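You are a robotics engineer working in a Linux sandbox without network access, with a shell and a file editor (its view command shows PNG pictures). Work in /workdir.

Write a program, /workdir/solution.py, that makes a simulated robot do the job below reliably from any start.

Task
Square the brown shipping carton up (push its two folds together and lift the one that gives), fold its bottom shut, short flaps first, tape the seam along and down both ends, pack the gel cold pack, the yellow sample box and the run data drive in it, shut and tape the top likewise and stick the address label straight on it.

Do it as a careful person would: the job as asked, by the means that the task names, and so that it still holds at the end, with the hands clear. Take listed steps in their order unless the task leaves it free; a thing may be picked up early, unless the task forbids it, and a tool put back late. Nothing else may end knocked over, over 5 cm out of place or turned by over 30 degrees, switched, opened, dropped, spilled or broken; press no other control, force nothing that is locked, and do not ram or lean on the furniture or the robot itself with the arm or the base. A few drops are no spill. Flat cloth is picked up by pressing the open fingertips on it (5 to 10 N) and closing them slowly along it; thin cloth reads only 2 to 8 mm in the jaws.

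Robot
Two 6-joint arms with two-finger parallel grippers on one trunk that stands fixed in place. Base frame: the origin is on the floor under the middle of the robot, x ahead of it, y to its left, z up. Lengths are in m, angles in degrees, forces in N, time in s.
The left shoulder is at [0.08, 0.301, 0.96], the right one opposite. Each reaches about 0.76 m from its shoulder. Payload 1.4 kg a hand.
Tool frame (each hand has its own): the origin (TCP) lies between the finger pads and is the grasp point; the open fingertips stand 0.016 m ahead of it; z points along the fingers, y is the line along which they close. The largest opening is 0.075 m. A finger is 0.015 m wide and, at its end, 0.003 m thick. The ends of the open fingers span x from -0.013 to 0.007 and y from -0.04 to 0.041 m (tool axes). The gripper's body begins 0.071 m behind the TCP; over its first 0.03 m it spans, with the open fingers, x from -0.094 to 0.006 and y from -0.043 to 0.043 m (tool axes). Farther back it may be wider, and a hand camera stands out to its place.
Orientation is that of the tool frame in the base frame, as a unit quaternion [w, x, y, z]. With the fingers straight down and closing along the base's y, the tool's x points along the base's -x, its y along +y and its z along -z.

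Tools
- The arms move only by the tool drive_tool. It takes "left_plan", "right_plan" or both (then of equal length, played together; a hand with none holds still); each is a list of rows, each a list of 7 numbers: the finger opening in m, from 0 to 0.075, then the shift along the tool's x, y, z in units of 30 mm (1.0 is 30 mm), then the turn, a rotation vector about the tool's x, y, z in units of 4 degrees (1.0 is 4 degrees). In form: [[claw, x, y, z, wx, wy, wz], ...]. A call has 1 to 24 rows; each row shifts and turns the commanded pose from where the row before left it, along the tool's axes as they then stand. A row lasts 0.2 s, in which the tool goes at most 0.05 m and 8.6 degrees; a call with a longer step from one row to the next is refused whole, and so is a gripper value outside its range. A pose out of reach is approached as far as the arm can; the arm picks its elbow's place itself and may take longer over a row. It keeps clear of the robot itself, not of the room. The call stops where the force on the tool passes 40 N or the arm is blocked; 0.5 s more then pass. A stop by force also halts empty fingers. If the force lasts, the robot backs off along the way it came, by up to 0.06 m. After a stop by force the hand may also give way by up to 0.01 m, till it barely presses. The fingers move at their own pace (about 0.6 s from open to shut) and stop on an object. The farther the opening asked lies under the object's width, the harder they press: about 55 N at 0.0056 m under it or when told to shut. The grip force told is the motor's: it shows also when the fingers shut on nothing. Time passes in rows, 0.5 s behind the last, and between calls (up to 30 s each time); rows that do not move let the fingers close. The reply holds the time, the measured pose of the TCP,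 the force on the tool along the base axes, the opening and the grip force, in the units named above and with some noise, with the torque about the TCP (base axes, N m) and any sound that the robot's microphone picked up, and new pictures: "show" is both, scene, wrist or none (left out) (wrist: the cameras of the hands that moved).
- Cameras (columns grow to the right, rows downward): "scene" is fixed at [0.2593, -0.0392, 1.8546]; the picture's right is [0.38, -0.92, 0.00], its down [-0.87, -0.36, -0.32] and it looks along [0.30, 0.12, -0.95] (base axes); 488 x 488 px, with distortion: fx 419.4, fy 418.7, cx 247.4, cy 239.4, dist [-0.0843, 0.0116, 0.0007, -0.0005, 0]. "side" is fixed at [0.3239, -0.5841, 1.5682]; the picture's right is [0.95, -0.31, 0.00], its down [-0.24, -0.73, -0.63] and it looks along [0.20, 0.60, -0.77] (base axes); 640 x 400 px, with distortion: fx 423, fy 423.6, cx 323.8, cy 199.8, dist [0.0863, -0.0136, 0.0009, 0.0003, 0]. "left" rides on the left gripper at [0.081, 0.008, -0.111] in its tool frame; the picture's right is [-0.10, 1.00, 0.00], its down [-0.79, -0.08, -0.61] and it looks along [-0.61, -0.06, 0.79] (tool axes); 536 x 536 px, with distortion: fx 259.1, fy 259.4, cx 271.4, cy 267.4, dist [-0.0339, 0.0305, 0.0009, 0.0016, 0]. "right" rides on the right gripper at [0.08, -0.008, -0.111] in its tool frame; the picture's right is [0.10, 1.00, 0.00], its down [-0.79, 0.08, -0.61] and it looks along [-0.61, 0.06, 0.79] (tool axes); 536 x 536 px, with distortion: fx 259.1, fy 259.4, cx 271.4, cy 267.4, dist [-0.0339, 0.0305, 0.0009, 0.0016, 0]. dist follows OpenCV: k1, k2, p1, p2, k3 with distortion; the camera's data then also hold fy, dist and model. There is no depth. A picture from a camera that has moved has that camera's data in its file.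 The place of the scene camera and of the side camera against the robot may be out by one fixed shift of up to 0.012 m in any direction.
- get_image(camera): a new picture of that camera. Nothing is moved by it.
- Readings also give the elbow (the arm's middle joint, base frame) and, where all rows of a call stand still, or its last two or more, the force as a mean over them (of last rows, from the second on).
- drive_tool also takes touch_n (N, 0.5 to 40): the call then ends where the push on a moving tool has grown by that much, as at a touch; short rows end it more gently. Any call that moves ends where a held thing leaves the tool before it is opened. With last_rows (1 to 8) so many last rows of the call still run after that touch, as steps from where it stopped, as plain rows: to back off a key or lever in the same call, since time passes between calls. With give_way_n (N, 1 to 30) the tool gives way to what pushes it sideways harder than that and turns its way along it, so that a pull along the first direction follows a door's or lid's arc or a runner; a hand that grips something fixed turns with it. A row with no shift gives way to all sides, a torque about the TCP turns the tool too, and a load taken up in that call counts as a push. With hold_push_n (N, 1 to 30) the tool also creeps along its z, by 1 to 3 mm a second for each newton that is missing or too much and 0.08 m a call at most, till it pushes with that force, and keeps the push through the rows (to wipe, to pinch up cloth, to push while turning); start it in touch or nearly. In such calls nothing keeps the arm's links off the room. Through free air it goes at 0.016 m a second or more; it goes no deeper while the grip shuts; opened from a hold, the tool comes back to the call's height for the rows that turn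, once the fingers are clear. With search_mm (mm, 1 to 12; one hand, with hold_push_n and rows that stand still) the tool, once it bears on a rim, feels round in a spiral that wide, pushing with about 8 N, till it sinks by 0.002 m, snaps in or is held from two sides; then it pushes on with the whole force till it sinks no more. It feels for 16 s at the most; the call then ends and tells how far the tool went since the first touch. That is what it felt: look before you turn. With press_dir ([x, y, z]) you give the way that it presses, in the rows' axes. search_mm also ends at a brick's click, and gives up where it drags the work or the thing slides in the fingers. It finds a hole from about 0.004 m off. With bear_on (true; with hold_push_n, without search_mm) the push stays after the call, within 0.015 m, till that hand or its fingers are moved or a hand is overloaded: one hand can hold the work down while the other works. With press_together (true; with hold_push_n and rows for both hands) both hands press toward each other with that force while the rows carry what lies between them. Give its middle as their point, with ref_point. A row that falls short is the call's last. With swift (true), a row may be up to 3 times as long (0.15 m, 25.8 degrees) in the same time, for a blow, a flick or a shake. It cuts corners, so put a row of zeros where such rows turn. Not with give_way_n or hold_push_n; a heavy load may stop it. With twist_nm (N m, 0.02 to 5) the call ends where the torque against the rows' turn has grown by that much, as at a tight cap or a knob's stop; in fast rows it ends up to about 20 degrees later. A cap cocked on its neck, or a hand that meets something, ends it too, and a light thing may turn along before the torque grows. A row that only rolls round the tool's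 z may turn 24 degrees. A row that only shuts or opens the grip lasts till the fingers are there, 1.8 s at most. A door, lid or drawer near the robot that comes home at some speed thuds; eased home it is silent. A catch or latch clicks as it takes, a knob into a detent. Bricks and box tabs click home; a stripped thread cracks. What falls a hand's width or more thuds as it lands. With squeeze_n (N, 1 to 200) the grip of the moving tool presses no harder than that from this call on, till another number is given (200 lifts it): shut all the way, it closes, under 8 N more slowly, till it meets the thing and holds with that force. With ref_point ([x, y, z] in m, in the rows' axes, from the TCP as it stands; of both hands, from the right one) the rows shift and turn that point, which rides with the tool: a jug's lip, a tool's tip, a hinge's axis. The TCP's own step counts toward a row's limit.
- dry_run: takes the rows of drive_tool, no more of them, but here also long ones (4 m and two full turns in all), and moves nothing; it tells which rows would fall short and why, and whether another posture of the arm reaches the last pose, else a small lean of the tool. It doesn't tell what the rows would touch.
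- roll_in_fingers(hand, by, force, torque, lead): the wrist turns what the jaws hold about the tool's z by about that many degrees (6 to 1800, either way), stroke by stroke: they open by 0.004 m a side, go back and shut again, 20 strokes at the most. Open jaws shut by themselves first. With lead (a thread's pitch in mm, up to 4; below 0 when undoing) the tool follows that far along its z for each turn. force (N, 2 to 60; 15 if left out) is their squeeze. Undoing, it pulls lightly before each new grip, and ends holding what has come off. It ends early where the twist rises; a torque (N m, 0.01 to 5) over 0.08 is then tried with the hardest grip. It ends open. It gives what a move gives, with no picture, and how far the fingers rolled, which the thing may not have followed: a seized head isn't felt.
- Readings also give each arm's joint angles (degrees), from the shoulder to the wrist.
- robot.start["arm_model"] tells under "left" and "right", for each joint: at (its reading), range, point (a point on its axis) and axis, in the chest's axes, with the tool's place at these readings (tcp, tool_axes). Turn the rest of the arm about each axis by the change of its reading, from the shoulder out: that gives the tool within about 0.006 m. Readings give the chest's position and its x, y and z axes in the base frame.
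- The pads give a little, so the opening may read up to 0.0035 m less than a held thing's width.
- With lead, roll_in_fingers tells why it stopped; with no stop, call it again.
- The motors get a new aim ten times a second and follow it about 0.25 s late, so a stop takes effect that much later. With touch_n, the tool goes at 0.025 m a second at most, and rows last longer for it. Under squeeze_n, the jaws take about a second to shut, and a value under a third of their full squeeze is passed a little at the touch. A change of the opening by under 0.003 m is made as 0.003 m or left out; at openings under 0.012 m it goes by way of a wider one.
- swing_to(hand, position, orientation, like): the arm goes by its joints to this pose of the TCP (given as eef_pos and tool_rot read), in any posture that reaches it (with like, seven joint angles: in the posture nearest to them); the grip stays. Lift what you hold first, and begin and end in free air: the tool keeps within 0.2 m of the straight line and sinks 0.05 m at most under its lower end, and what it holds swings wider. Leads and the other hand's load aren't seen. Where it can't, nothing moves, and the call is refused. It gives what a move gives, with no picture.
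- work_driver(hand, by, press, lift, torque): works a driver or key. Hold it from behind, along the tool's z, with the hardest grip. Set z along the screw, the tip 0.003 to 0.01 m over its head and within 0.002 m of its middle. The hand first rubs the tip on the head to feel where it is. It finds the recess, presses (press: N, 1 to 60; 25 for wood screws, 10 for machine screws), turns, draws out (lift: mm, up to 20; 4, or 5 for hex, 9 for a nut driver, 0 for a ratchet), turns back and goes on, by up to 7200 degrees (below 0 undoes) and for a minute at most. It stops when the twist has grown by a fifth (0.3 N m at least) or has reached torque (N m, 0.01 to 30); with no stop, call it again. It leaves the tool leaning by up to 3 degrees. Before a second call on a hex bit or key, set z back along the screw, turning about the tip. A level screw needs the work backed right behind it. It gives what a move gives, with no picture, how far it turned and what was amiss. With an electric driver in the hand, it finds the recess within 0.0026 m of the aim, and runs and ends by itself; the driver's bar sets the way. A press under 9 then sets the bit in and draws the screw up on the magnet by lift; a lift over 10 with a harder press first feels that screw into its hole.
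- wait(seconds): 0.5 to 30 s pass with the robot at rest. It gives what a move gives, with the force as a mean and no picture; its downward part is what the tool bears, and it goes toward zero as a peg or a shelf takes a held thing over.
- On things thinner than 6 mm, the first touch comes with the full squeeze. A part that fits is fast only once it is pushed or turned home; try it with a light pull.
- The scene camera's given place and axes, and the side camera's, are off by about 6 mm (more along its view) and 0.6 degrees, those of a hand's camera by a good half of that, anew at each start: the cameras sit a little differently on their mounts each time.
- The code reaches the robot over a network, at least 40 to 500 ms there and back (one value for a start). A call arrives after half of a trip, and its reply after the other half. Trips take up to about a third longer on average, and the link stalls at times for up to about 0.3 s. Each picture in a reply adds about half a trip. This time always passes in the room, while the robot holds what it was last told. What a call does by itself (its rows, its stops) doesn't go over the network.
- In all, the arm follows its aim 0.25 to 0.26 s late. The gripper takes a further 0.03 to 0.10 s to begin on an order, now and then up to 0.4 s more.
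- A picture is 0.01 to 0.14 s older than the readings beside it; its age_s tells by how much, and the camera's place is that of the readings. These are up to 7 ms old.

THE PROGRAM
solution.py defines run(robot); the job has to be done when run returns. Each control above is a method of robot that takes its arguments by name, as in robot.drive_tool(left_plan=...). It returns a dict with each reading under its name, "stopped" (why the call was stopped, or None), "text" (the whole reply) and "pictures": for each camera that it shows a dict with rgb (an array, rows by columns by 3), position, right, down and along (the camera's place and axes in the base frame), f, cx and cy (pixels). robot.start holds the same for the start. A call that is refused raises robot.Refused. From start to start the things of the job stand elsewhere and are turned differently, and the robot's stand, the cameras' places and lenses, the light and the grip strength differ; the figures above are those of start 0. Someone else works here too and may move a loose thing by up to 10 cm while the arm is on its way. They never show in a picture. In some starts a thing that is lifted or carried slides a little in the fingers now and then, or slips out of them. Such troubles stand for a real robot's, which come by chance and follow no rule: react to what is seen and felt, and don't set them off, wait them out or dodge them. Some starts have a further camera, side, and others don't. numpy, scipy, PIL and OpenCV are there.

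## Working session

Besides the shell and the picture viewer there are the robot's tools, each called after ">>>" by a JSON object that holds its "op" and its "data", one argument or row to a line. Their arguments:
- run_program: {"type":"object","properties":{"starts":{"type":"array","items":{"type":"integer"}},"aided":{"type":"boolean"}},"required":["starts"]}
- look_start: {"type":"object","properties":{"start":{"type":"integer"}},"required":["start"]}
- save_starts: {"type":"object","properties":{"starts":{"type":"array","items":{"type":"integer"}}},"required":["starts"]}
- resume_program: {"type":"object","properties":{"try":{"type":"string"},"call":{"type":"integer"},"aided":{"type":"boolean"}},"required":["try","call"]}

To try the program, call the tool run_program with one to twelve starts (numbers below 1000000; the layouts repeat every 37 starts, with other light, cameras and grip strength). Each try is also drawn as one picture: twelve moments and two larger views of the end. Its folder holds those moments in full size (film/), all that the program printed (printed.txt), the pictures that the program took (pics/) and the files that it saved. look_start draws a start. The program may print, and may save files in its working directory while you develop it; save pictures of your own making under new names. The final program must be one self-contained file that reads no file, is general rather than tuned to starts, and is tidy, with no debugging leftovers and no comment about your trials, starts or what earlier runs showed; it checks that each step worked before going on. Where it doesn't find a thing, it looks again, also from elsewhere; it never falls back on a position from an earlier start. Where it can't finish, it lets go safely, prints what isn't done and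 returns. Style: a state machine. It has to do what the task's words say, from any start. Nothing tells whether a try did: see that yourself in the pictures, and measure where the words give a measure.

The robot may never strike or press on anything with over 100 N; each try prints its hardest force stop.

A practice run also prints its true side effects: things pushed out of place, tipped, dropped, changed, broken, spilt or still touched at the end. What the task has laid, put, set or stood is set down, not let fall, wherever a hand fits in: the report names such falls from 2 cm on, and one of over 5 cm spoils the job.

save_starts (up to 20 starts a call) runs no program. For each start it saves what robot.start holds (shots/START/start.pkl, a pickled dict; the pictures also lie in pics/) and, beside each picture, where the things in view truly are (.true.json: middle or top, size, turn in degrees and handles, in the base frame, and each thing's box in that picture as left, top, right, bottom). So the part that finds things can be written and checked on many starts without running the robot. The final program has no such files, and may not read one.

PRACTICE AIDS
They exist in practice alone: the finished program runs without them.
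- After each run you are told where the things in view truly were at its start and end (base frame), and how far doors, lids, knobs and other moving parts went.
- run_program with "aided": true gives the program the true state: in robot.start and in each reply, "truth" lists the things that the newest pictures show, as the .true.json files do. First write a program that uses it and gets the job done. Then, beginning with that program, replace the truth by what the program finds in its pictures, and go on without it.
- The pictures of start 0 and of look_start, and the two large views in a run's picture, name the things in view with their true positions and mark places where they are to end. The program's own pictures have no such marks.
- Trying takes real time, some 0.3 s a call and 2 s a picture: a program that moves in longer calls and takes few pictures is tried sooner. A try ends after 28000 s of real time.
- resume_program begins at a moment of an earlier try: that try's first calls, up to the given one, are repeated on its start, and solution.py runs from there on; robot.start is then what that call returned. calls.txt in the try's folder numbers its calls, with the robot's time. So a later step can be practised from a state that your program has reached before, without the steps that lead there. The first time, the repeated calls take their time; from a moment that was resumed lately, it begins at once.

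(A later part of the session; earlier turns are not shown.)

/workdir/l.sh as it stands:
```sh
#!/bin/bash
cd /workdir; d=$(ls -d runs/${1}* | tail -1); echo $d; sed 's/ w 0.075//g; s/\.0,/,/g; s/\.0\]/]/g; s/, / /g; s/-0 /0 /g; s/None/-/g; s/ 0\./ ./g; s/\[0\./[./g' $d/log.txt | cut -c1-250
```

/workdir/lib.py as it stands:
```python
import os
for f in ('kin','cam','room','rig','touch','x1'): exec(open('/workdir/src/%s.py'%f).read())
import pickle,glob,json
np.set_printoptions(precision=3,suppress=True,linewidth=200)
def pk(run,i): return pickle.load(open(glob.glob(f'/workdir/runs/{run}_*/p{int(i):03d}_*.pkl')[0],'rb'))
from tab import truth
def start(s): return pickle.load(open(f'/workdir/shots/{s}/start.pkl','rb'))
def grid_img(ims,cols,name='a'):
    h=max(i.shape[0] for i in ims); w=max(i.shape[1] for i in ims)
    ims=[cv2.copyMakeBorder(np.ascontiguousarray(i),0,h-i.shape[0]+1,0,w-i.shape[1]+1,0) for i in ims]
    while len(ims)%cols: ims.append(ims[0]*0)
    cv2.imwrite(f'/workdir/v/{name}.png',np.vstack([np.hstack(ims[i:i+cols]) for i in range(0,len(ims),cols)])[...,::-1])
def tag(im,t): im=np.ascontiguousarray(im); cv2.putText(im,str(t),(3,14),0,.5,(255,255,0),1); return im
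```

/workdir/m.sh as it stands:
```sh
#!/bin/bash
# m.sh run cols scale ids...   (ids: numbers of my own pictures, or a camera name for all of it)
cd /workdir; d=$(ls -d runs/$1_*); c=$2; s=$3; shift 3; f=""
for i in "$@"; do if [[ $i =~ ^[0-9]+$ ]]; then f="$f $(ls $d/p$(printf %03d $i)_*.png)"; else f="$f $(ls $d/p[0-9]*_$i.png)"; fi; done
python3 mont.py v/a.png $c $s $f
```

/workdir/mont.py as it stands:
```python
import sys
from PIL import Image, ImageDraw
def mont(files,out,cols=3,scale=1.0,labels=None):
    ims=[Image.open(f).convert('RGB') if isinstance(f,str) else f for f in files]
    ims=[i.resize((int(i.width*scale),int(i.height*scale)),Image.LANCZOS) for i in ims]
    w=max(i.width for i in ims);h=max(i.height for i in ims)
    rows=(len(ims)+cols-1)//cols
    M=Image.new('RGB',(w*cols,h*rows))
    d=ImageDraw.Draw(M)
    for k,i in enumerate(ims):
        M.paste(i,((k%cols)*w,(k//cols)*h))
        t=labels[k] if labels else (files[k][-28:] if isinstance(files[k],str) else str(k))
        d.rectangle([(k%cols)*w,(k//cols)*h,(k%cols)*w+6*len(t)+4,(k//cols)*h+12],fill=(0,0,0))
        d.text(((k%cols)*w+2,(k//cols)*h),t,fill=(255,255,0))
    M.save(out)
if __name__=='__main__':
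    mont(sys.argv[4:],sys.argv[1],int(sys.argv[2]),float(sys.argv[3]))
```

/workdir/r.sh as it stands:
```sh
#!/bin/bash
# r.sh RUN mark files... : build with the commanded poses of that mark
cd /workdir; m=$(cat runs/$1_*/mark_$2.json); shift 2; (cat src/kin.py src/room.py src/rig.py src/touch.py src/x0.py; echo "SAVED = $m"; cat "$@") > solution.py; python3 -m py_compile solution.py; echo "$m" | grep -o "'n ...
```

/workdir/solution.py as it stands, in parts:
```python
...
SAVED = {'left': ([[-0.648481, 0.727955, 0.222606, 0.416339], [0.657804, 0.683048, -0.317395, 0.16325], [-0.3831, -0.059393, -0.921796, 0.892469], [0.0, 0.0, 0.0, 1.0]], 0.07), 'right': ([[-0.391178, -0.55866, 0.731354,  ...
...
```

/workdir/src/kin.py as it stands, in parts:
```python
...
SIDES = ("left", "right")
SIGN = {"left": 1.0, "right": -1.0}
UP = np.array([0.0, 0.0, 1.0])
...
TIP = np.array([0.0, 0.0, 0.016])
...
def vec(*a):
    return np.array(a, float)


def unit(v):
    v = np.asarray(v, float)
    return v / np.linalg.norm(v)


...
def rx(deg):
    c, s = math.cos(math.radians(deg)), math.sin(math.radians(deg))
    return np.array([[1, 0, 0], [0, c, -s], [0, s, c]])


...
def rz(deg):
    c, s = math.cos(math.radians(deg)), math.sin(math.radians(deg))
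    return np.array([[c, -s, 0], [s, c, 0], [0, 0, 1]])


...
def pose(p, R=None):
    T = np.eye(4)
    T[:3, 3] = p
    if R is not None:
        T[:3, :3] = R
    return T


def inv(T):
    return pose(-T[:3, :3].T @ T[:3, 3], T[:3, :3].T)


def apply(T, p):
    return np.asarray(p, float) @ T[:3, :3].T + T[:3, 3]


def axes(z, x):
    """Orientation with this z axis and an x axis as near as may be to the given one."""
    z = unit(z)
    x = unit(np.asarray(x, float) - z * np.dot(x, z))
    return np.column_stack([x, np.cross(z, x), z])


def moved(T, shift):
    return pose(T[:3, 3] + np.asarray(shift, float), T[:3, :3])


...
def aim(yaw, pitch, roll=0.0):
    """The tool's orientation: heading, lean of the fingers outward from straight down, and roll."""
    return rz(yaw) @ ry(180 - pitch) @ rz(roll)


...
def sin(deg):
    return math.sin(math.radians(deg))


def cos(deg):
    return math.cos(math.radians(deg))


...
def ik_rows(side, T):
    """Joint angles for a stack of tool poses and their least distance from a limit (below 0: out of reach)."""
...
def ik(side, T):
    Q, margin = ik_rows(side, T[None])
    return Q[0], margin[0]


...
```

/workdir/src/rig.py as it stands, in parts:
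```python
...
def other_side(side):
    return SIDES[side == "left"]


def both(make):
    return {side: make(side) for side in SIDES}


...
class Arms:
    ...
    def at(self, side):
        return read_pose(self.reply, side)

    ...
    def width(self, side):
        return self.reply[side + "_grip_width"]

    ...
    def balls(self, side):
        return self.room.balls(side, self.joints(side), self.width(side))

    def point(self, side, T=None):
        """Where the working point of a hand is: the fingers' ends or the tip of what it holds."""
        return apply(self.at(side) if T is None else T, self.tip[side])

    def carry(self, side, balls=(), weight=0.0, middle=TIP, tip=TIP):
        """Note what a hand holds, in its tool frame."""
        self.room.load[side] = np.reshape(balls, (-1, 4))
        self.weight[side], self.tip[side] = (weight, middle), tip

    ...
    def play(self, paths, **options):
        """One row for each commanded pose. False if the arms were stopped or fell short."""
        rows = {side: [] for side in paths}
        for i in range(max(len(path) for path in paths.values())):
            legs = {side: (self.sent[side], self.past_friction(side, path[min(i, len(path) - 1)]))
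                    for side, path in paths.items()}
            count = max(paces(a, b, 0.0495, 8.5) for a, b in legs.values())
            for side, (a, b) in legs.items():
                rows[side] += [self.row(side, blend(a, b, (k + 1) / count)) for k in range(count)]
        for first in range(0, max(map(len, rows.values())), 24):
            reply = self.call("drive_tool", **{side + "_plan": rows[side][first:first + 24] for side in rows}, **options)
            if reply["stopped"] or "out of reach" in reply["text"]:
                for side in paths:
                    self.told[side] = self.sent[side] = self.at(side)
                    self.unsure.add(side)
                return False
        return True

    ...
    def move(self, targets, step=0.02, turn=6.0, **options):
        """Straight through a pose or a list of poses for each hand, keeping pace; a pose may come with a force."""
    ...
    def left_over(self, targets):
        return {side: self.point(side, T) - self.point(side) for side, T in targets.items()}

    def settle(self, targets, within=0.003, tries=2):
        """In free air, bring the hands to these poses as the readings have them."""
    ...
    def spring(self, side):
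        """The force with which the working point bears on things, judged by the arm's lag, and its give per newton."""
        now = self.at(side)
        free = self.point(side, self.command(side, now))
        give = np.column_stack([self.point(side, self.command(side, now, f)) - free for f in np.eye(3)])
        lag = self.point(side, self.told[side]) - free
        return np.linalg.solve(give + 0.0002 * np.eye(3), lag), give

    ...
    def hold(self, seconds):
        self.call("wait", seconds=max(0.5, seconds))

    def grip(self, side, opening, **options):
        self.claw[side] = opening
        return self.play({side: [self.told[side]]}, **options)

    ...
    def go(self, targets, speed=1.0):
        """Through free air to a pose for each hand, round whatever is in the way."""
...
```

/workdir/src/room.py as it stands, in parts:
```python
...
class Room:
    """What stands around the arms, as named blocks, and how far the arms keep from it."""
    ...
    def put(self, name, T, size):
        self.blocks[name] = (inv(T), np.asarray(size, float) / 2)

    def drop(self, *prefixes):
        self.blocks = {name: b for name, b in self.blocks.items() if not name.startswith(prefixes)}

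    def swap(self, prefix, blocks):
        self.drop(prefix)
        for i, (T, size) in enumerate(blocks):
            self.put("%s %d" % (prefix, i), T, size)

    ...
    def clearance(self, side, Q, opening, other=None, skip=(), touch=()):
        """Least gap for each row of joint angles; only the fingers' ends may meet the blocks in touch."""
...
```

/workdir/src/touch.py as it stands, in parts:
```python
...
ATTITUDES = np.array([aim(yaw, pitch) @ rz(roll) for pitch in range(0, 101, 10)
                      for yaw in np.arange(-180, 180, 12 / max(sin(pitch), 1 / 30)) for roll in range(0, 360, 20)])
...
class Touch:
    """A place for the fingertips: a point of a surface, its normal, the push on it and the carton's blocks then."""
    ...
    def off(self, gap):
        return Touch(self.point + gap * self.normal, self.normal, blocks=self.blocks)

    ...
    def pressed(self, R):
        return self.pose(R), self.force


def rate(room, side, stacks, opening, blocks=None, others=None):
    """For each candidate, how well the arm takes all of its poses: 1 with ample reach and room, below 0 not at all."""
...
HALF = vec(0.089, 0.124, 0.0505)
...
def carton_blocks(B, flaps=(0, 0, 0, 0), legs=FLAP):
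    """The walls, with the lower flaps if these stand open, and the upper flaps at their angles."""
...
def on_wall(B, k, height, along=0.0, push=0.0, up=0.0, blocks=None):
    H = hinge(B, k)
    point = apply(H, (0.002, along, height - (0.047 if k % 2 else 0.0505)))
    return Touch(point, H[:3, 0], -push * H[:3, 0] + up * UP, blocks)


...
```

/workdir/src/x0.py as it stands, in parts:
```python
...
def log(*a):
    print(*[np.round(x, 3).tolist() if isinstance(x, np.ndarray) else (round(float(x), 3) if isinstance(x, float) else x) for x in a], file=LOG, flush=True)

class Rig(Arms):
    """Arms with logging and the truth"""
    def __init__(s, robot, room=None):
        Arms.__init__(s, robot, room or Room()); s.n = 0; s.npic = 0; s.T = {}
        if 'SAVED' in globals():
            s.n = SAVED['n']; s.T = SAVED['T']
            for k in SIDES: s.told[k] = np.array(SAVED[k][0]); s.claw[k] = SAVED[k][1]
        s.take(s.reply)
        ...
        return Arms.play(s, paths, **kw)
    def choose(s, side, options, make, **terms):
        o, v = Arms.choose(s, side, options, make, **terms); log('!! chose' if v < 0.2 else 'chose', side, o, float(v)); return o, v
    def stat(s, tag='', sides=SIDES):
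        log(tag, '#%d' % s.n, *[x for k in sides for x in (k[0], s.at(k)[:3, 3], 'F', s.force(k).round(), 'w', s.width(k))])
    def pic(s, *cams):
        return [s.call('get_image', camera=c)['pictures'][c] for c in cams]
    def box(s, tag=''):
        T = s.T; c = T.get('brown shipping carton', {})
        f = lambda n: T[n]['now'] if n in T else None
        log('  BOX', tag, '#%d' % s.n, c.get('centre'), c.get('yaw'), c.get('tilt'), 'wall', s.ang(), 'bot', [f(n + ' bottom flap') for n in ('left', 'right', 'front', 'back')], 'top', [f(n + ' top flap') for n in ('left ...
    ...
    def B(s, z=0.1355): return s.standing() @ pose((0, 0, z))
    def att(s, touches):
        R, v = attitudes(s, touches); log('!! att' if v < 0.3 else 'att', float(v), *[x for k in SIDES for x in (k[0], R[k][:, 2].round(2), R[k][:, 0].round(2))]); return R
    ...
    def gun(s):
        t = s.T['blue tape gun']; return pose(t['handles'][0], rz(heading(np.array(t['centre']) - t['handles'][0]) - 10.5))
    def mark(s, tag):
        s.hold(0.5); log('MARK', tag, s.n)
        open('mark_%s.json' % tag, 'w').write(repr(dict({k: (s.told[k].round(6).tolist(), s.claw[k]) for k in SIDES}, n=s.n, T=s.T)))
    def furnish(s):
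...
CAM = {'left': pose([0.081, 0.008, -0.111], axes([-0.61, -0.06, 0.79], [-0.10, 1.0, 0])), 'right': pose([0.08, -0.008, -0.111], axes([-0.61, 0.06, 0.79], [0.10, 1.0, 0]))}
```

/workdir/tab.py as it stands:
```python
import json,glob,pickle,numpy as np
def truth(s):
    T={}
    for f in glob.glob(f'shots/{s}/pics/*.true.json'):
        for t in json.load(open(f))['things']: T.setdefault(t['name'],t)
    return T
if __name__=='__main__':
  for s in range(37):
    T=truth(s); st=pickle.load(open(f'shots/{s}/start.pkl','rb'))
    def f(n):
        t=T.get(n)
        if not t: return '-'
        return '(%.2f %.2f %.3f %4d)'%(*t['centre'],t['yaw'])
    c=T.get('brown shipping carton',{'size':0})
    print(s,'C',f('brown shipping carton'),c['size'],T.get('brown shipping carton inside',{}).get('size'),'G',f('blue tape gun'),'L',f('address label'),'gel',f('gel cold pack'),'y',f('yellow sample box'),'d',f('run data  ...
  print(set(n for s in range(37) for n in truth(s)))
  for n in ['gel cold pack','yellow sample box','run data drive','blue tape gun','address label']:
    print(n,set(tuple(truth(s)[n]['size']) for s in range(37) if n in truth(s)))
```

```bash
cd /workdir && python3 - <<'EOF'
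s=open('src/rig.py').read()
s=s.replace('''                    self.told[side] = self.sent[side] = self.at(side)
                    self.unsure.add(side)
''','''                    self.told[side] = self.sent[side] = self.at(side)
                self.unsure.update(SIDES)
''')
open('src/rig.py','w').write(s)
s=open('src/x0.py').read()
s=s.replace("s.told[k] = np.array(SAVED[k][0]); s.claw[k] = SAVED[k][1]","s.told[k] = s.sent[k] = np.array(SAVED[k][0]); s.claw[k] = SAVED[k][1]")
s=s.replace("s.told[k].round(6)","s.sent[k].round(6)")
i=s.index("    def choose("); j=s.index("    def stat(")
s=s[:i]+s[j:]
open('src/x0.py','w').write(s)
EOF
cat > src/x1.py <<'EOF'

GUN_BALLS = np.array([(-0.045, 0, 0, 0.022), (0, 0, 0, 0.02), (0.05, 0, 0, 0.025), (0.19, -0.008, 0, 0.034), (0.228, -0.028, 0.011, 0.019), (0.228, -0.028, -0.011, 0.019)]
                     + [(0.127 + 0.025 * cos(a), 0.026 + 0.025 * sin(a), 0, 0.035) for a in range(0, 360, 72)])
NATURAL = pose((0.012, 0, -0.008), axes([0, 0, -1], [-1, 0, 0]))
REVERSED = pose((0.03, 0, -0.008), axes([0, 0, -1], [1, 0, 0]))
ROLLER = vec(0.235, -0.033, 0)
def holding(g, grasp):
    if grasp is None: return g.carry('right')
    b = inv(grasp); g.carry('right', np.column_stack([apply(b, GUN_BALLS[:, :3]), GUN_BALLS[:, 3]]), 4.3, apply(b, (0.11, 0.005, 0)), apply(b, ROLLER) if grasp is REVERSED else TIP)
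def take_gun(g, grasp):
    G = g.gun(); g.furnish(); g.claw['right'] = 0.06
    g.go(dict(right=moved(G @ grasp, (0, 0, 0.07)))); g.settle(dict(right=moved(G @ grasp, (0, 0, 0.04)))); g.settle(dict(right=G @ grasp))
    g.grip('right', 0, squeeze_n=200); g.stat('shut', ['right']); g.room.drop('gun')
    holding(g, grasp)
    g.move(dict(right=moved(G @ grasp, (0, 0, 0.08))), step=0.015); log('lifted off by', g.left_over(dict(right=moved(G @ grasp, (0, 0, 0.08))))['right'])
def put_gun(g, grasp, G):
    g.go(dict(right=moved(G @ grasp, (0, 0, 0.08)))); g.settle(dict(right=moved(G @ grasp, (0, 0, 0.025)))); log('trim', g.trim['right']); g.move(dict(right=moved(G @ grasp, (0, 0, -0.005))), step=0.008)
    holding(g, None); g.trim['right'] *= 0; g.move(dict(right=g.at('right')), step=0.008); g.grip('right', 0.06); g.move(dict(right=moved(g.at('right'), (0, 0, 0.09))))
def gun_at(B, y, z, psi, x=0.0):
    """tool pose with the roller's middle at (x, y, z) of the box frame"""
    G = pose((x, y, z), rx(-psi) @ axes([-1, 0, 0], [0, 0, -1])) @ pose(-ROLLER)
    return B @ G @ REVERSED
TOP = 0.0525
def hold_pose(B, y, z, pitch=30): return Touch(apply(B, (0, y, TOP + z)), UP).pose(B[:3, :3] @ aim(-90, pitch))
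def view(g, side, point, along, d):
    T = np.tile(np.eye(4), (len(ATTITUDES), 1, 1)); T[:, :3, :3] = ATTITUDES
    T[:, :3, 3] = point - ATTITUDES @ apply(CAM[side], (0, 0, d)); like = ATTITUDES @ CAM[side][:3, 2] @ unit(along); T, like = T[like > 0.6], like[like > 0.6]
    v = rate(g.room, side, [T], 0.075, None, [g.balls(other_side(side))]); i = np.argmax(np.minimum(v, 1) + 2 * like); log('view', float(v[i]), float(like[i]))
    g.go({side: T[i]}); g.pic(side)
EOF
cat > src/e20.py <<'EOF'

def run(robot):
    g = Rig(robot); g.furnish(); B = g.B(); holding(g, REVERSED); g.room.swap('carton', carton_blocks(B, [90] * 4))
    P = pose((0.5, -0.15, 0.772), rz(-60)); g.room.swap('carton', carton_blocks(B, [90] * 4))
    put_gun(g, REVERSED, pose((0.5, -0.17, 0.774), rz(-68))); g.pic('side', 'scene'); g.furnish(); g.claw['right'] = 0.075
    L = np.array(g.T['address label']['centre'])
    view(g, 'right', L, (0, 0, -1), 0.2); view(g, 'right', L - vec(0.04, 0, 0), (0.3, -1, -0.25), 0.21); view(g, 'right', L - vec(0.04, 0, 0), (1, 0, -0.6), 0.2)
    g.mark('parked')
EOF
./r.sh 036 cut src/x1.py src/e20.py && python3 mock.py 3 v
```

```text
'n': 350
sim time 27
trim [-0.107, 0.46, 0.001, -0.222, -2.549, 0.146]
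view 1.243 0.997
view 1.122 0.998
view 1.221 1.0
MARK parked 368
```

>>> {"op": "resume_program", "data": {
  "try": "036_start3",
  "call": 350,
  "aided": true
}}

```text
start 3: the program ran to its end; ended at 609 s after 18 calls; force stops 0; side effects: none; picture: runs/040_start3/film.png
truly, at the start (base frame, m): brown shipping carton middle [0.489, 0.168, 0.742], turned -91.0 degrees; gel cold pack middle [0.426, 0.609, 0.757], turned -134.0 degrees; brown shipping carton inside top [0.444, 0.168, 0.828], turned -91.0 degrees; yellow sample box middle [0.485, 0.538, 0.765], turned -137.0 degrees; run data drive middle [0.544, 0.467, 0.754], turned -141.0 degrees; address label middle [0.391, -0.358, 0.821], turned -88.0 degrees; brown shipping carton back bottom flap middle [0.392, -0.001, 0.752], turned to 0.0 degrees (shut 90.0, open 0.0); brown shipping carton right bottom flap middle [0.396, -0.036, 0.745], turned to -0.0 degrees (shut 90.0, open 0.0); brown shipping carton front bottom flap middle [0.395, 0.169, 0.742], turned to 0.0 degrees (shut 90.0, open 0.0); brown shipping carton back wall middle [0.486, -0.002, 0.752], turned to 178.0 degrees (shut 90.0, open 0.0); brown shipping carton left bottom flap middle [0.399, 0.204, 0.749], turned to 0.0 degrees (shut 90.0, open 0.0); blue tape gun middle [0.43, -0.203, 0.774], turned 12.0 degrees; brown shipping carton left wall middle [0.489, 0.203, 0.749], turned to 2.0 degrees (shut 90.0, open 0.0); brown shipping carton back top flap middle [0.58, -0.004, 0.752], turned to 0.0 degrees (shut 90.0, open 0.0); outgoing goods board middle [0.485, 0.538, 0.742], turned -140.0 degrees; brown shipping carton front top flap middle [0.583, 0.166, 0.742], turned to 0.0 degrees (shut 90.0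, open 0.0)
truly, at the end (base frame, m): brown shipping carton middle [0.436, 0.032, 0.876], turned -45.0 degrees; gel cold pack middle [0.426, 0.609, 0.757], turned -134.0 degrees; brown shipping carton inside top [0.498, 0.093, 0.921], turned -45.0 degrees; yellow sample box middle [0.485, 0.538, 0.765], turned -137.0 degrees; run data drive middle [0.544, 0.467, 0.754], turned -141.0 degrees; address label middle [0.391, -0.358, 0.821], turned -88.0 degrees; label feeder middle [0.417, -0.357, 0.782], turned -88.0 degrees; packing tool board middle [0.443, -0.281, 0.742], turned -88.0 degrees; outgoing goods board middle [0.485, 0.538, 0.742], turned -140.0 degrees; blue tape gun middle [0.545, -0.229, 0.774], turned -69.0 degrees; brown shipping carton left wall middle [0.414, 0.177, 0.876], turned to 87.8 degrees (shut 90.0, open 0.0); brown shipping carton left bottom flap middle [0.443, 0.146, 0.916], turned to 100.1 degrees (shut 90.0, open 0.0); brown shipping carton front top flap middle [0.437, 0.032, 0.783], turned to 1.3 degrees (shut 90.0, open 0.0); teal lab t-shirt middle [0.753, 0.607, 0.784], its own corners (two of the hem, then the upper outer ends) [[0.76, 0.513, 0.743], [0.735, 0.617, 0.742], [0.881, 0.525, 0.752], [0.693, 0.539, 0.741]], the middle of its top edge [0.786, 0.716, 0.744], 12% lying open; brown shipping carton left top flap middle [0.414, 0.177, 0.787], turned to 0.0 degrees (shut 90.0, open 0.0); brown shipping carton back wall middle [0.563, 0.15, 0.876], turned to 92.2 degrees (shut 90.0, open 0.0)
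truly, parts that move: brown shipping carton back bottom flap turns from 90 (shut) to 0 (open) degrees: 0 at the start, 0 to 90.3 on the way, 90.3 at the end; brown shipping carton right bottom flap turns from 90 (shut) to 0 (open) degrees: -0 at the start, -0 to 91 on the way, 91 at the end; brown shipping carton front bottom flap turns from 90 (shut) to 0 (open) degrees: 0 at the start, 0 to 90.4 on the way, 90.4 at the end; brown shipping carton back wall turns from 90 (shut) to 0 (open) degrees: 178 at the start, 92.2 to 178 on the way, 92.2 at the end; brown shipping carton left bottom flap turns from 90 (shut) to 0 (open) degrees: 0 at the start, 0 to 100.2 on the way, 100.1 at the end; brown shipping carton left wall turns from 90 (shut) to 0 (open) degrees: 2 at the start, 2 to 87.8 on the way, 87.8 at the end; brown shipping carton back top flap turns from 90 (shut) to 0 (open) degrees: 0 at the start, 0 to 1.1 on the way, 1.1 at the end; brown shipping carton front top flap turns from 90 (shut) to 0 (open) degrees: 0 at the start, 0 to 1.3 on the way, 1.3 at the end
```

```bash
cd /workdir && ./l.sh && ./m.sh 040 3 0.9 right
```

```text
runs/040_start3
trim [-1.75 1.744 1.228 .121 3.35 -0.595]
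view 1.243 .997
view 1.122 .998
view 1.221 1.0
MARK parked 368
```

View /workdir/v/a.png

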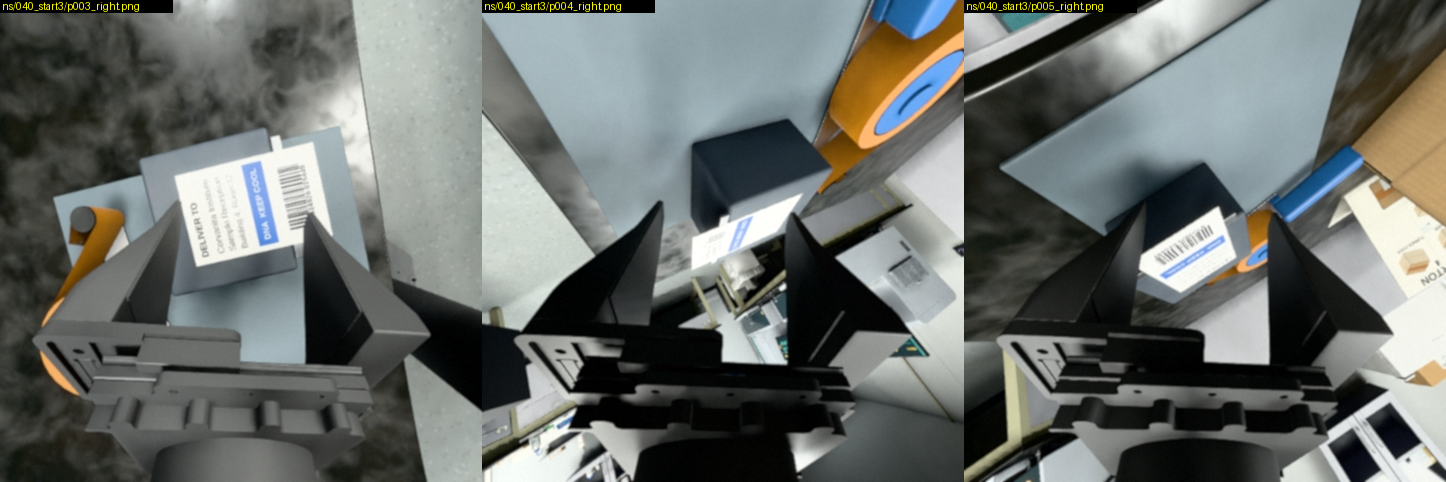

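```bash
cd /workdir && cat > /tmp/s2.py <<'EOF'
exec(open('/workdir/lib.py').read())
def pinch(h,dip,flip):
    """tool pose in label frame (x from overhang to far end)"""
    R=aim(h,90-dip,90*flip)
    return pose((-0.047,-0.028*np.clip(h/50,-1,1),0),R)
opts=[(h,d,f) for d in (0,20,35) for f in (1,-1) for h in (-90,-70,-45,0,45,70,90)]
V=[]
for s in range(37):
    T=truth(s)
    if 'address label' not in T: continue
    t=T['address label']; L=pose(t['centre'],rz(t['yaw']+90)); room=Room(); room.put('table', pose((0.7, 0, 0.69)), (1.0, 2, 0.11))
    room.put('feeder',L@pose((0.026,0,-0.039)),(0.118,0.12,0.075))
    P=np.array([L@pinch(*o) for o in opts]); 
    Q,m=ik_rows('right',P); Q2,m2=ik_rows('right',P@pose((0,0,-0.04)))
    g=np.minimum(room.clearance('right',Q,0.02,touch=('feeder',)),room.clearance('right',Q2,0.02,touch=('feeder',)))
    V.append((np.minimum(m,m2)>3)&(g>-0.002)); print(s,t['centre'][:2],t['yaw']+90,end=' | ')
print(); print(len(V)); print(np.sum(V,0).reshape(6,7))
print('place')
for yaw in (20,50):
  for c in ((0.45,0.0),(0.52,0.05)):
    B=pose((*c,0.7935),rz(yaw)); room=Room(); room.put('table', pose((0.7, 0, 0.69)), (1.0, 2, 0.1)); room.put('carton',B,2*HALF)
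    ok=np.zeros(len(opts),int)
    for turn in (90,-90):
        L=B@pose((-0.045,0,TOP+0.012),rz(turn)); P=np.array([L@pinch(*o) for o in opts]); Q,m=ik_rows('right',P); ok+=(m>3)&(room.clearance('right',Q,0.0,touch=('carton',))>-0.006)
    print(yaw,c); print(ok.reshape(6,7))
EOF
python3 /tmp/s2.py
```

```text
0 [0.559, -0.351] -1.0 | 1 [0.5, -0.4] 6.0 | 2 [0.442, -0.393] 0.0 | 3 [0.391, -0.358] 2.0 | 4 [0.399, -0.475] 6.0 | 5 [0.464, -0.379] -2.0 | 6 [0.533, -0.461] 10.0 | 7 [0.391, -0.421] 2.0 | 8 [0.36, -0.436] -5.0 | 9 [0.33, -0.529] -4.0 | 10 [0.503, -0.495] 3.0 | 11 [0.408, -0.567] -6.0 | 12 [0.345, -0.465] -9.0 | 13 [0.375, -0.491] -2.0 | 14 [0.406, -0.328] 7.0 | 15 [0.501, -0.457] 3.0 | 16 [0.439, -0.512] -8.0 | 17 [0.382, -0.42] 1.0 | 18 [0.398, -0.381] 2.0 | 19 [0.378, -0.414] 3.0 | 20 [0.475, -0.414] -1.0 | 21 [0.407, -0.39] -11.0 | 22 [0.4, -0.3] 5.0 | 23 [0.327, -0.468] -4.0 | 24 [0.348, -0.469] -5.0 | 25 [0.474, -0.506] 0.0 | 26 [0.469, -0.439] 1.0 | 27 [0.398, -0.422] -4.0 | 28 [0.386, -0.455] 10.0 | 29 [0.335, -0.543] -2.0 | 30 [0.361, -0.408] -4.0 | 31 [0.366, -0.416] -1.0 | 32 [0.284, -0.37] -7.0 | 33 [0.318, -0.442] 1.0 | 34 [0.407, -0.405] -6.0 | 35 [0.364, -0.436] -6.0 | 36 [0.467, -0.361] 6.0 | 
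37
[[ 2  2  0  0  0  0  0]
 [ 0  0  0  0  0  0  0]
 [ 1  0  3 15 27  3  0]
 [33 35 23  5  0  0  0]
 [ 0  0  8 32 35 15  1]
 [36 35 31  9  0  0  1]]
place
20 (0.45, 0.0)
[[0 0 0 0 0 0 0]
 [0 0 0 0 0 0 0]
 [1 1 1 1 0 0 1]
 [1 1 1 0 1 1 1]
 [1 1 1 1 0 0 1]
 [1 1 1 0 1 1 1]]
20 (0.52, 0.05)
[[0 0 0 0 0 0 0]
 [0 0 0 0 0 1 1]
 [1 1 1 0 0 0 1]
 [1 1 1 0 0 1 1]
 [1 1 1 0 0 0 1]
 [1 1 1 0 0 1 1]]
50 (0.45, 0.0)
[[0 0 0 0 0 0 0]
 [0 0 0 0 0 0 0]
 [1 1 1 0 1 1 1]
 [1 0 0 0 1 1 1]
 [1 1 1 0 0 1 1]
 [1 0 0 1 1 1 1]]
50 (0.52, 0.05)
[[0 1 1 0 0 0 0]
 [0 0 1 0 1 0 0]
 [1 1 1 0 1 1 1]
 [1 1 0 0 1 1 1]
 [1 1 1 0 0 1 1]
 [1 0 0 0 1 1 1]]
```

```bash
cd /workdir && sed -i 's/            s.n = SAVED\[.n.\]; s.T = SAVED\[.T.\]/&; s.unsure = set(SIDES)/' src/x0.py && cat > src/e21.py <<'EOF'

def pinch(h,dip,flip): return pose((-0.047,-0.028*np.clip(h/50,-1,1),0),aim(h,90-dip,90*flip))
def run(robot):
    g = Rig(robot); g.furnish(); B = g.B(); g.room.swap('carton', carton_blocks(B, [90] * 4))
    def show(tag):
        g.pic('right', 'scene'); t = g.T['address label']; log(tag, '#%d' % g.n, t['centre'], t['yaw'], t['tilt'], t['size'], t.get('foot_top_z'), g.at('right')[:3, 3], g.width('right'), g.spring('right')[0].round())
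    t = g.T['address label']; L = pose(t['centre'], rz(t['yaw'] + 90)); G = pinch(-75, 22, -1); P = L @ G; back = -unit(P[:3, 2] * vec(1, 1, 0))
    g.claw['right'] = 0.045; g.go(dict(right=moved(P, 0.05 * back))); g.settle(dict(right=moved(P, 0.04 * back))); show('pre')
    g.settle(dict(right=P)); show('in'); g.mark('pinch'); g.grip('right', 0, squeeze_n=30); g.hold(0.5); show('shut')
    for d, z in ((0.02, 0.01), (0.06, 0.02), (0.1, 0.04)):
        g.move(dict(right=moved(P, -d * L[:3, 0] + z * UP)), step=0.008); show(d)
    g.mark('held')
    for turn in (90, -90):
        Q = B @ pose((-0.045, 0, TOP), rz(turn)) @ G
        if ik('right', Q)[1] > 0: break
    g.go(dict(right=moved(Q, (0, 0, 0.08)))); show('over'); g.pic('side')
    for z in (0.045, 0.03, 0.015, 0.008):
        g.move(dict(right=moved(Q, (0, 0, z))), step=0.008); show(z)
    g.grip('right', 0.015); show('open'); back = -unit(Q[:3, 2] * vec(1, 1, 0))
    for d in (0.015, 0.035, 0.07):
        g.move(dict(right=moved(Q, 0.014 * UP + d * back)), step=0.008); show(d)
    g.pic('side'); g.box()
EOF
./r.sh 040 parked src/x1.py src/e21.py && python3 mock.py 3
```

```text
'n': 368
sim time 34
ok
```

>>> {"op": "resume_program", "data": {
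  "try": "040_start3",
  "call": 368,
  "aided": true
}}

```text
start 3: the program ran to its end; ended at 671 s after 56 calls; force stops 0; side effects: parcel label is still touched; picture: runs/041_start3/film.png
truly, at the start (base frame, m): brown shipping carton middle [0.489, 0.168, 0.742], turned -91.0 degrees; gel cold pack middle [0.426, 0.609, 0.757], turned -134.0 degrees; brown shipping carton inside top [0.444, 0.168, 0.828], turned -91.0 degrees; yellow sample box middle [0.485, 0.538, 0.765], turned -137.0 degrees; run data drive middle [0.544, 0.467, 0.754], turned -141.0 degrees; address label middle [0.391, -0.358, 0.821], turned -88.0 degrees; brown shipping carton back bottom flap middle [0.392, -0.001, 0.752], turned to 0.0 degrees (shut 90.0, open 0.0); brown shipping carton right bottom flap middle [0.396, -0.036, 0.745], turned to -0.0 degrees (shut 90.0, open 0.0); brown shipping carton front bottom flap middle [0.395, 0.169, 0.742], turned to 0.0 degrees (shut 90.0, open 0.0); brown shipping carton back wall middle [0.486, -0.002, 0.752], turned to 178.0 degrees (shut 90.0, open 0.0); brown shipping carton left bottom flap middle [0.399, 0.204, 0.749], turned to 0.0 degrees (shut 90.0, open 0.0); blue tape gun middle [0.43, -0.203, 0.774], turned 12.0 degrees; brown shipping carton left wall middle [0.489, 0.203, 0.749], turned to 2.0 degrees (shut 90.0, open 0.0); brown shipping carton back top flap middle [0.58, -0.004, 0.752], turned to 0.0 degrees (shut 90.0, open 0.0); outgoing goods board middle [0.485, 0.538, 0.742], turned -140.0 degrees; brown shipping carton front top flap middle [0.583, 0.166, 0.742], turned to 0.0 degrees (shut 90.0, open 0.0)
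truly, at the end (base frame, m): brown shipping carton middle [0.436, 0.032, 0.876], turned -45.0 degrees; gel cold pack middle [0.426, 0.609, 0.757], turned -134.0 degrees; brown shipping carton inside top [0.498, 0.093, 0.921], turned -45.0 degrees; yellow sample box middle [0.485, 0.538, 0.765], turned -137.0 degrees; run data drive middle [0.544, 0.467, 0.754], turned -141.0 degrees; address label middle [0.425, -0.014, 0.896], turned 68.0 degrees; brown shipping carton front bottom flap middle [0.467, 0.062, 0.927], turned to 90.3 degrees (shut 90.0, open 0.0); brown shipping carton right bottom flap middle [0.557, 0.037, 0.923], turned to 90.5 degrees (shut 90.0, open 0.0); brown shipping carton right wall middle [0.586, 0.005, 0.876], turned to 87.8 degrees (shut 90.0, open 0.0); brown shipping carton front top flap middle [0.437, 0.032, 0.783], turned to 1.2 degrees (shut 90.0, open 0.0); brown shipping carton back bottom flap middle [0.533, 0.12, 0.927], turned to 90.2 degrees (shut 90.0, open 0.0); brown shipping carton left bottom flap middle [0.443, 0.146, 0.916], turned to 100.1 degrees (shut 90.0, open 0.0); brown shipping carton right top flap middle [0.586, 0.005, 0.787], turned to -0.0 degrees (shut 90.0, open 0.0); brown shipping carton left wall middle [0.414, 0.177, 0.876], turned to 87.8 degrees (shut 90.0, open 0.0); brown shipping carton back wall middle [0.563, 0.15, 0.876], turned to 92.2 degrees (shut 90.0, open 0.0); outgoing goods board middle [0.485, 0.538, 0.742], turned -140.0 degrees
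truly, parts that move: brown shipping carton back bottom flap turns from 90 (shut) to 0 (open) degrees: 0 at the start, 0 to 90.3 on the way, 90.2 at the end; brown shipping carton right bottom flap turns from 90 (shut) to 0 (open) degrees: -0 at the start, -0 to 91 on the way, 90.5 at the end; brown shipping carton front bottom flap turns from 90 (shut) to 0 (open) degrees: 0 at the start, 0 to 90.4 on the way, 90.3 at the end; brown shipping carton back wall turns from 90 (shut) to 0 (open) degrees: 178 at the start, 92.2 to 178 on the way, 92.2 at the end; brown shipping carton left bottom flap turns from 90 (shut) to 0 (open) degrees: 0 at the start, 0 to 100.2 on the way, 100.1 at the end; brown shipping carton left wall turns from 90 (shut) to 0 (open) degrees: 2 at the start, 2 to 87.8 on the way, 87.8 at the end; brown shipping carton back top flap turns from 90 (shut) to 0 (open) degrees: 0 at the start, 0 to 1.1 on the way, 1.1 at the end; brown shipping carton front top flap turns from 90 (shut) to 0 (open) degrees: 0 at the start, 0 to 1.3 on the way, 1.2 at the end
```

```bash
cd /workdir && ./l.sh && ./m.sh 041 5 0.55 right
```

```text
runs/041_start3
pre #375 [.391 -0.358 .821] -88.0 0 [.076 .114 0] [.82 .821] [.33 -0.294 .82] .045 [0 0 0]
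in #378 [.391 -0.358 .821] -88.0 0 [.076 .114 0] [.82 .821] [.343 -0.33 .821] .045 [1 -2 -1]
MARK pinch 379
shut #383 [.39 -0.359 .825] -88.0 5 [.076 .114 0] [.82 .831] [.339 -0.329 .819] .01 [2 -2 -0]
  >>#384 ['stopped in row 3 (right hand): the held thing left the tool; the commanded pose is now the measured one']
0.02 #386 [.382 -0.358 .821] -82.0 1 [.076 .114 0] [.819 .822] [.325 -0.332 .832] .0 [0 0 -0]
0.06 #389 [.341 -0.36 .826] -81.0 13 [.076 .114 0] [.812 .841] [.284 -0.335 .843] .0 [0 1 -0]
0.1 #392 [.3 -0.358 .84] -81.0 31 [.076 .114 0] [.81 .871] [.244 -0.337 .864] .0 [0 1 -0]
MARK held 393
over #398 [.45 .061 .985] 50.0 50 [.076 .114 0] [.932 1.037] [.478 .008 1.006] .0 [0 0 -0]
0.045 #402 [.451 .065 .955] 50.0 37 [.076 .114 0] [.918 .993] [.48 .008 .972] .0 [0 0 0]
0.03 #405 [.452 .067 .944] 51.0 24 [.076 .114 0] [.917 .971] [.479 .008 .957] .0 [1 1 -0]
0.015 #408 [.452 .069 .933] 51.0 11 [.076 .114 0] [.92 .947] [.479 .008 .942] .0 [0 0 -0]
0.008 #411 [.453 .069 .929] 51.0 2 [.076 .114 0] [.928 .931] [.479 .007 .934] .0 [1 1 -0]
open #414 [.452 .068 .929] 53.0 0 [.076 .114 0] [.928 .929] [.48 .008 .938] .015 [0 0 -0]
0.015 #417 [.444 .054 .929] 52.0 1 [.076 .114 0] [.928 .93] [.472 -0.006 .94] .015 [0 0 0]
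0.035 #420 [.434 .037 .929] 53.0 1 [.076 .114 0] [.928 .93] [.463 -0.021 .942] .015 [-1 -1 1]
0.07 #423 [.425 -0.014 .896] 68.0 69 [.076 .114 0] [.839 .953] [.444 -0.052 .941] .015 [0 0 0]
  BOX  #424 [.436 .032 .876] -45.0 90 wall 87.8 bot [100.1 90.5 90.3 90.2] top [0 0 1.2 1.1]
```

View /workdir/v/a.png

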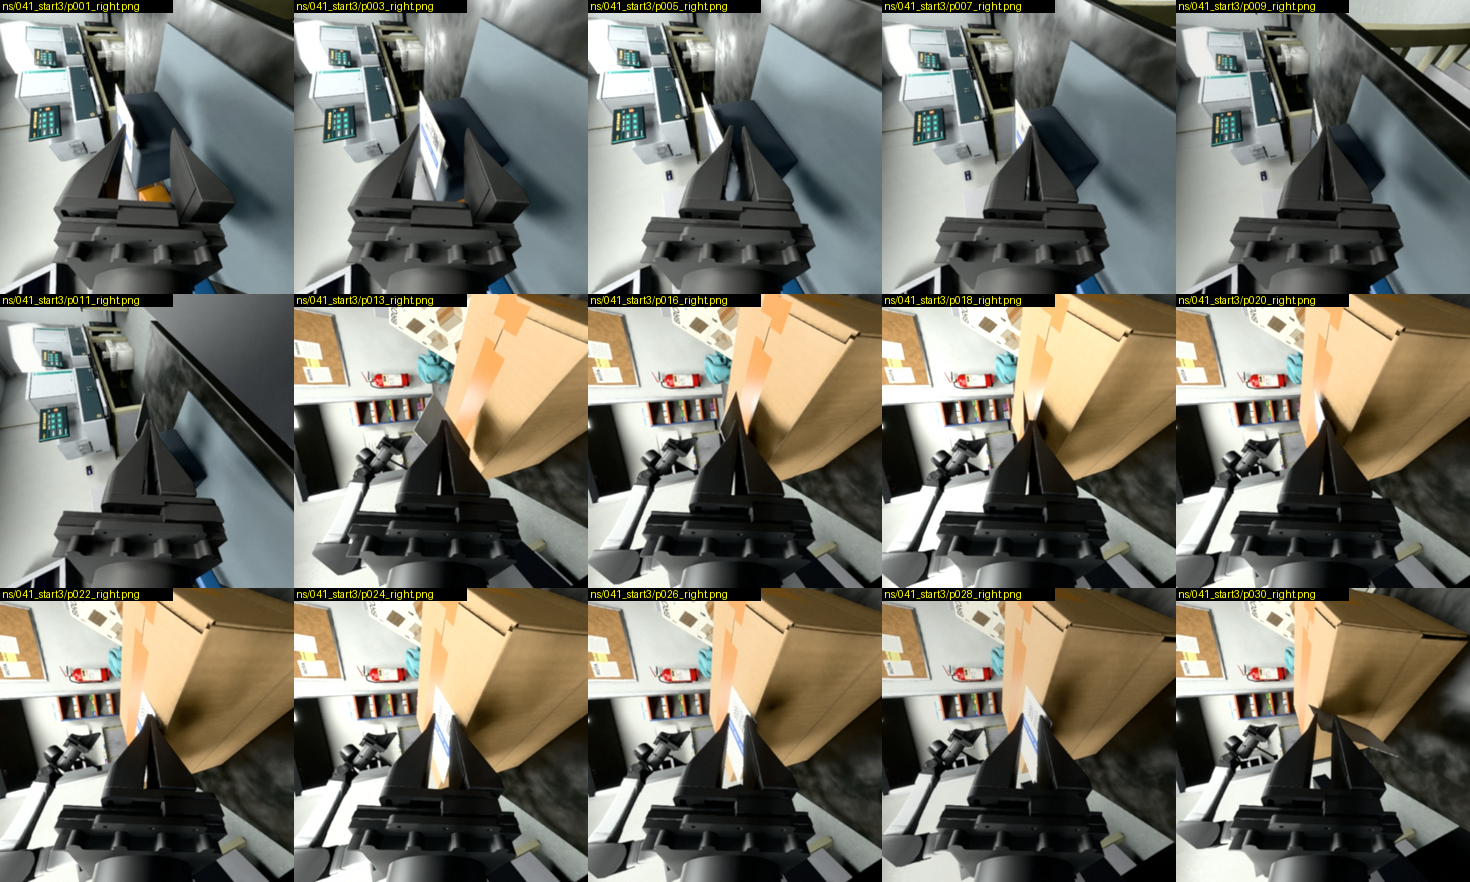

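```bash
cd /workdir
cat > src/e22.py <<'EOF'

ENDS = dict(left=1, right=3)
def pivots(B, x, z, push=0, up=0):
    blocks = [(B @ pose((x, 0, z)), (0.26, 0.248, 0.26))]
    return both(lambda k: on_wall(B, ENDS[k], z, -SIGN[k] * x, push, up, blocks))
def run(robot):
    g = Rig(robot); g.furnish(); B = g.B(); x, z = 0.007, -0.037
    E = pose((0.48, 0.05, B[2, 3] - 0.008), rz(45)); up = lambda B, h: moved(B, h * UP)
    R = g.att(both(lambda k: [pivots(B, x, z)[k].off(0.03), pivots(B, x, z)[k], pivots(up(B, 0.06), x, z)[k], pivots(E, x, z)[k], pivots(E, x, z)[k].off(0.03)]))
    g.room.swap('carton', carton_blocks(B, [90] * 4)); g.claw = both(lambda k: 0.0)
    def show(tag):
        g.pic('side'); t = g.T; log(tag, '#%d' % g.n, t['back wall']['axis'], t['back wall']['centre'], *[x for k in SIDES for x in (apply(inv(B), g.point(k)), (B[:3, :3].T @ g.spring(k)[0]).round())])
    g.go(both(lambda k: pivots(B, x, z)[k].off(0.03).pose(R[k]))); g.settle(both(lambda k: pivots(B, x, z)[k].off(0.012).pose(R[k]))); show('pre')
    g.move(both(lambda k: [pivots(B, x, z)[k].pose(R[k]), pivots(B, x, z, 4.5)[k].pressed(R[k])]), step=0.008); show('held')
    g.move(both(lambda k: pivots(up(B, 0.055), x, z, 4.5, 0.55)[k].pressed(R[k])), step=0.008)
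    for i in range(8): show(i); g.hold(0.5)
    g.move(both(lambda k: [pivots(up(E, 0.05), x, z, 4.5, 0.55)[k].pressed(R[k]), pivots(E, x, z, 4.5)[k].pressed(R[k])]), step=0.008); show('down')
    g.move(both(lambda k: [pivots(E, x, z)[k].pose(R[k]), pivots(E, x, z)[k].off(0.03).pose(R[k])]), step=0.008); show('free'); g.pic('scene'); g.box(); g.mark('flipped')
EOF
./r.sh 040 parked src/x1.py src/e22.py && python3 mock.py 3
```

```text
'n': 368
sim time 16
!! att 0.233 l [0.7, -0.3, -0.64] [-0.71, -0.39, -0.59] r [0.24, 0.91, -0.34] [-0.69, -0.09, -0.72]
```

>>> {"op": "resume_program", "data": {
  "try": "040_start3",
  "call": 368,
  "aided": true
}}

```text
start 3: the program ran to its end; ended at 649 s after 32 calls; force stops 0; side effects: none; picture: runs/042_start3/film.png
truly, at the start (base frame, m): brown shipping carton middle [0.489, 0.168, 0.742], turned -91.0 degrees; gel cold pack middle [0.426, 0.609, 0.757], turned -134.0 degrees; brown shipping carton inside top [0.444, 0.168, 0.828], turned -91.0 degrees; yellow sample box middle [0.485, 0.538, 0.765], turned -137.0 degrees; run data drive middle [0.544, 0.467, 0.754], turned -141.0 degrees; address label middle [0.391, -0.358, 0.821], turned -88.0 degrees; brown shipping carton back bottom flap middle [0.392, -0.001, 0.752], turned to 0.0 degrees (shut 90.0, open 0.0); brown shipping carton right bottom flap middle [0.396, -0.036, 0.745], turned to -0.0 degrees (shut 90.0, open 0.0); brown shipping carton front bottom flap middle [0.395, 0.169, 0.742], turned to 0.0 degrees (shut 90.0, open 0.0); brown shipping carton back wall middle [0.486, -0.002, 0.752], turned to 178.0 degrees (shut 90.0, open 0.0); brown shipping carton left bottom flap middle [0.399, 0.204, 0.749], turned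 to 0.0 degrees (shut 90.0, open 0.0); blue tape gun middle [0.43, -0.203, 0.774], turned 12.0 degrees; brown shipping carton left wall middle [0.489, 0.203, 0.749], turned to 2.0 degrees (shut 90.0, open 0.0); brown shipping carton back top flap middle [0.58, -0.004, 0.752], turned to 0.0 degrees (shut 90.0, open 0.0); outgoing goods board middle [0.485, 0.538, 0.742], turned -140.0 degrees; brown shipping carton front top flap middle [0.583, 0.166, 0.742], turned to 0.0 degrees (shut 90.0, open 0.0)
truly, at the end (base frame, m): brown shipping carton middle [0.45, 0.03, 0.742], turned -46.0 degrees; gel cold pack middle [0.426, 0.609, 0.757], turned -134.0 degrees; yellow sample box middle [0.485, 0.538, 0.765], turned -137.0 degrees; run data drive middle [0.544, 0.467, 0.754], turned -141.0 degrees; address label middle [0.391, -0.358, 0.821], turned -88.0 degrees; brown shipping carton right wall middle [0.537, -0.06, 0.829], turned to 87.8 degrees (shut 90.0, open 0.0); brown shipping carton left wall middle [0.367, 0.115, 0.829], turned to 87.8 degrees (shut 90.0, open 0.0); brown shipping carton right top flap middle [0.602, 0.003, 0.828], turned to -0.0 degrees (shut 90.0, open 0.0); brown shipping carton left top flap middle [0.431, 0.178, 0.829], turned to 0.0 degrees (shut 90.0, open 0.0); brown shipping carton right bottom flap middle [0.474, -0.061, 0.83], turned to 90.3 degrees (shut 90.0, open 0.0); brown shipping carton back wall middle [0.454, 0.025, 0.915], turned to 92.2 degrees (shut 90.0, open 0.0); brown shipping carton back bottom flap middle [0.418, -0.01, 0.872], turned to 90.2 degrees (shut 90.0, open 0.0); brown shipping carton back top flap middle [0.521, 0.091, 0.915], turned to 1.1 degrees (shut 90.0, open 0.0); brown shipping carton front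 bottom flap middle [0.414, -0.005, 0.785], turned to 90.3 degrees (shut 90.0, open 0.0); brown shipping carton front top flap middle [0.517, 0.095, 0.743], turned to 1.0 degrees (shut 90.0, open 0.0); blue tape gun middle [0.545, -0.229, 0.774], turned -69.0 degrees
truly, parts that move: brown shipping carton back bottom flap turns from 90 (shut) to 0 (open) degrees: 0 at the start, 0 to 90.3 on the way, 90.2 at the end; brown shipping carton right bottom flap turns from 90 (shut) to 0 (open) degrees: -0 at the start, -0 to 91 on the way, 90.3 at the end; brown shipping carton front bottom flap turns from 90 (shut) to 0 (open) degrees: 0 at the start, 0 to 90.4 on the way, 90.3 at the end; brown shipping carton back wall turns from 90 (shut) to 0 (open) degrees: 178 at the start, 92.2 to 178 on the way, 92.2 at the end; brown shipping carton left bottom flap turns from 90 (shut) to 0 (open) degrees: 0 at the start, 0 to 100.1 on the way, 97.8 at the end; brown shipping carton left wall turns from 90 (shut) to 0 (open) degrees: 2 at the start, 2 to 87.8 on the way, 87.8 at the end; brown shipping carton back top flap turns from 90 (shut) to 0 (open) degrees: 0 at the start, 0 to 1.1 on the way, 1.1 at the end; brown shipping carton front top flap turns from 90 (shut) to 0 (open) degrees: 0 at the start, 0 to 1.3 on the way, 1 at the end
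```

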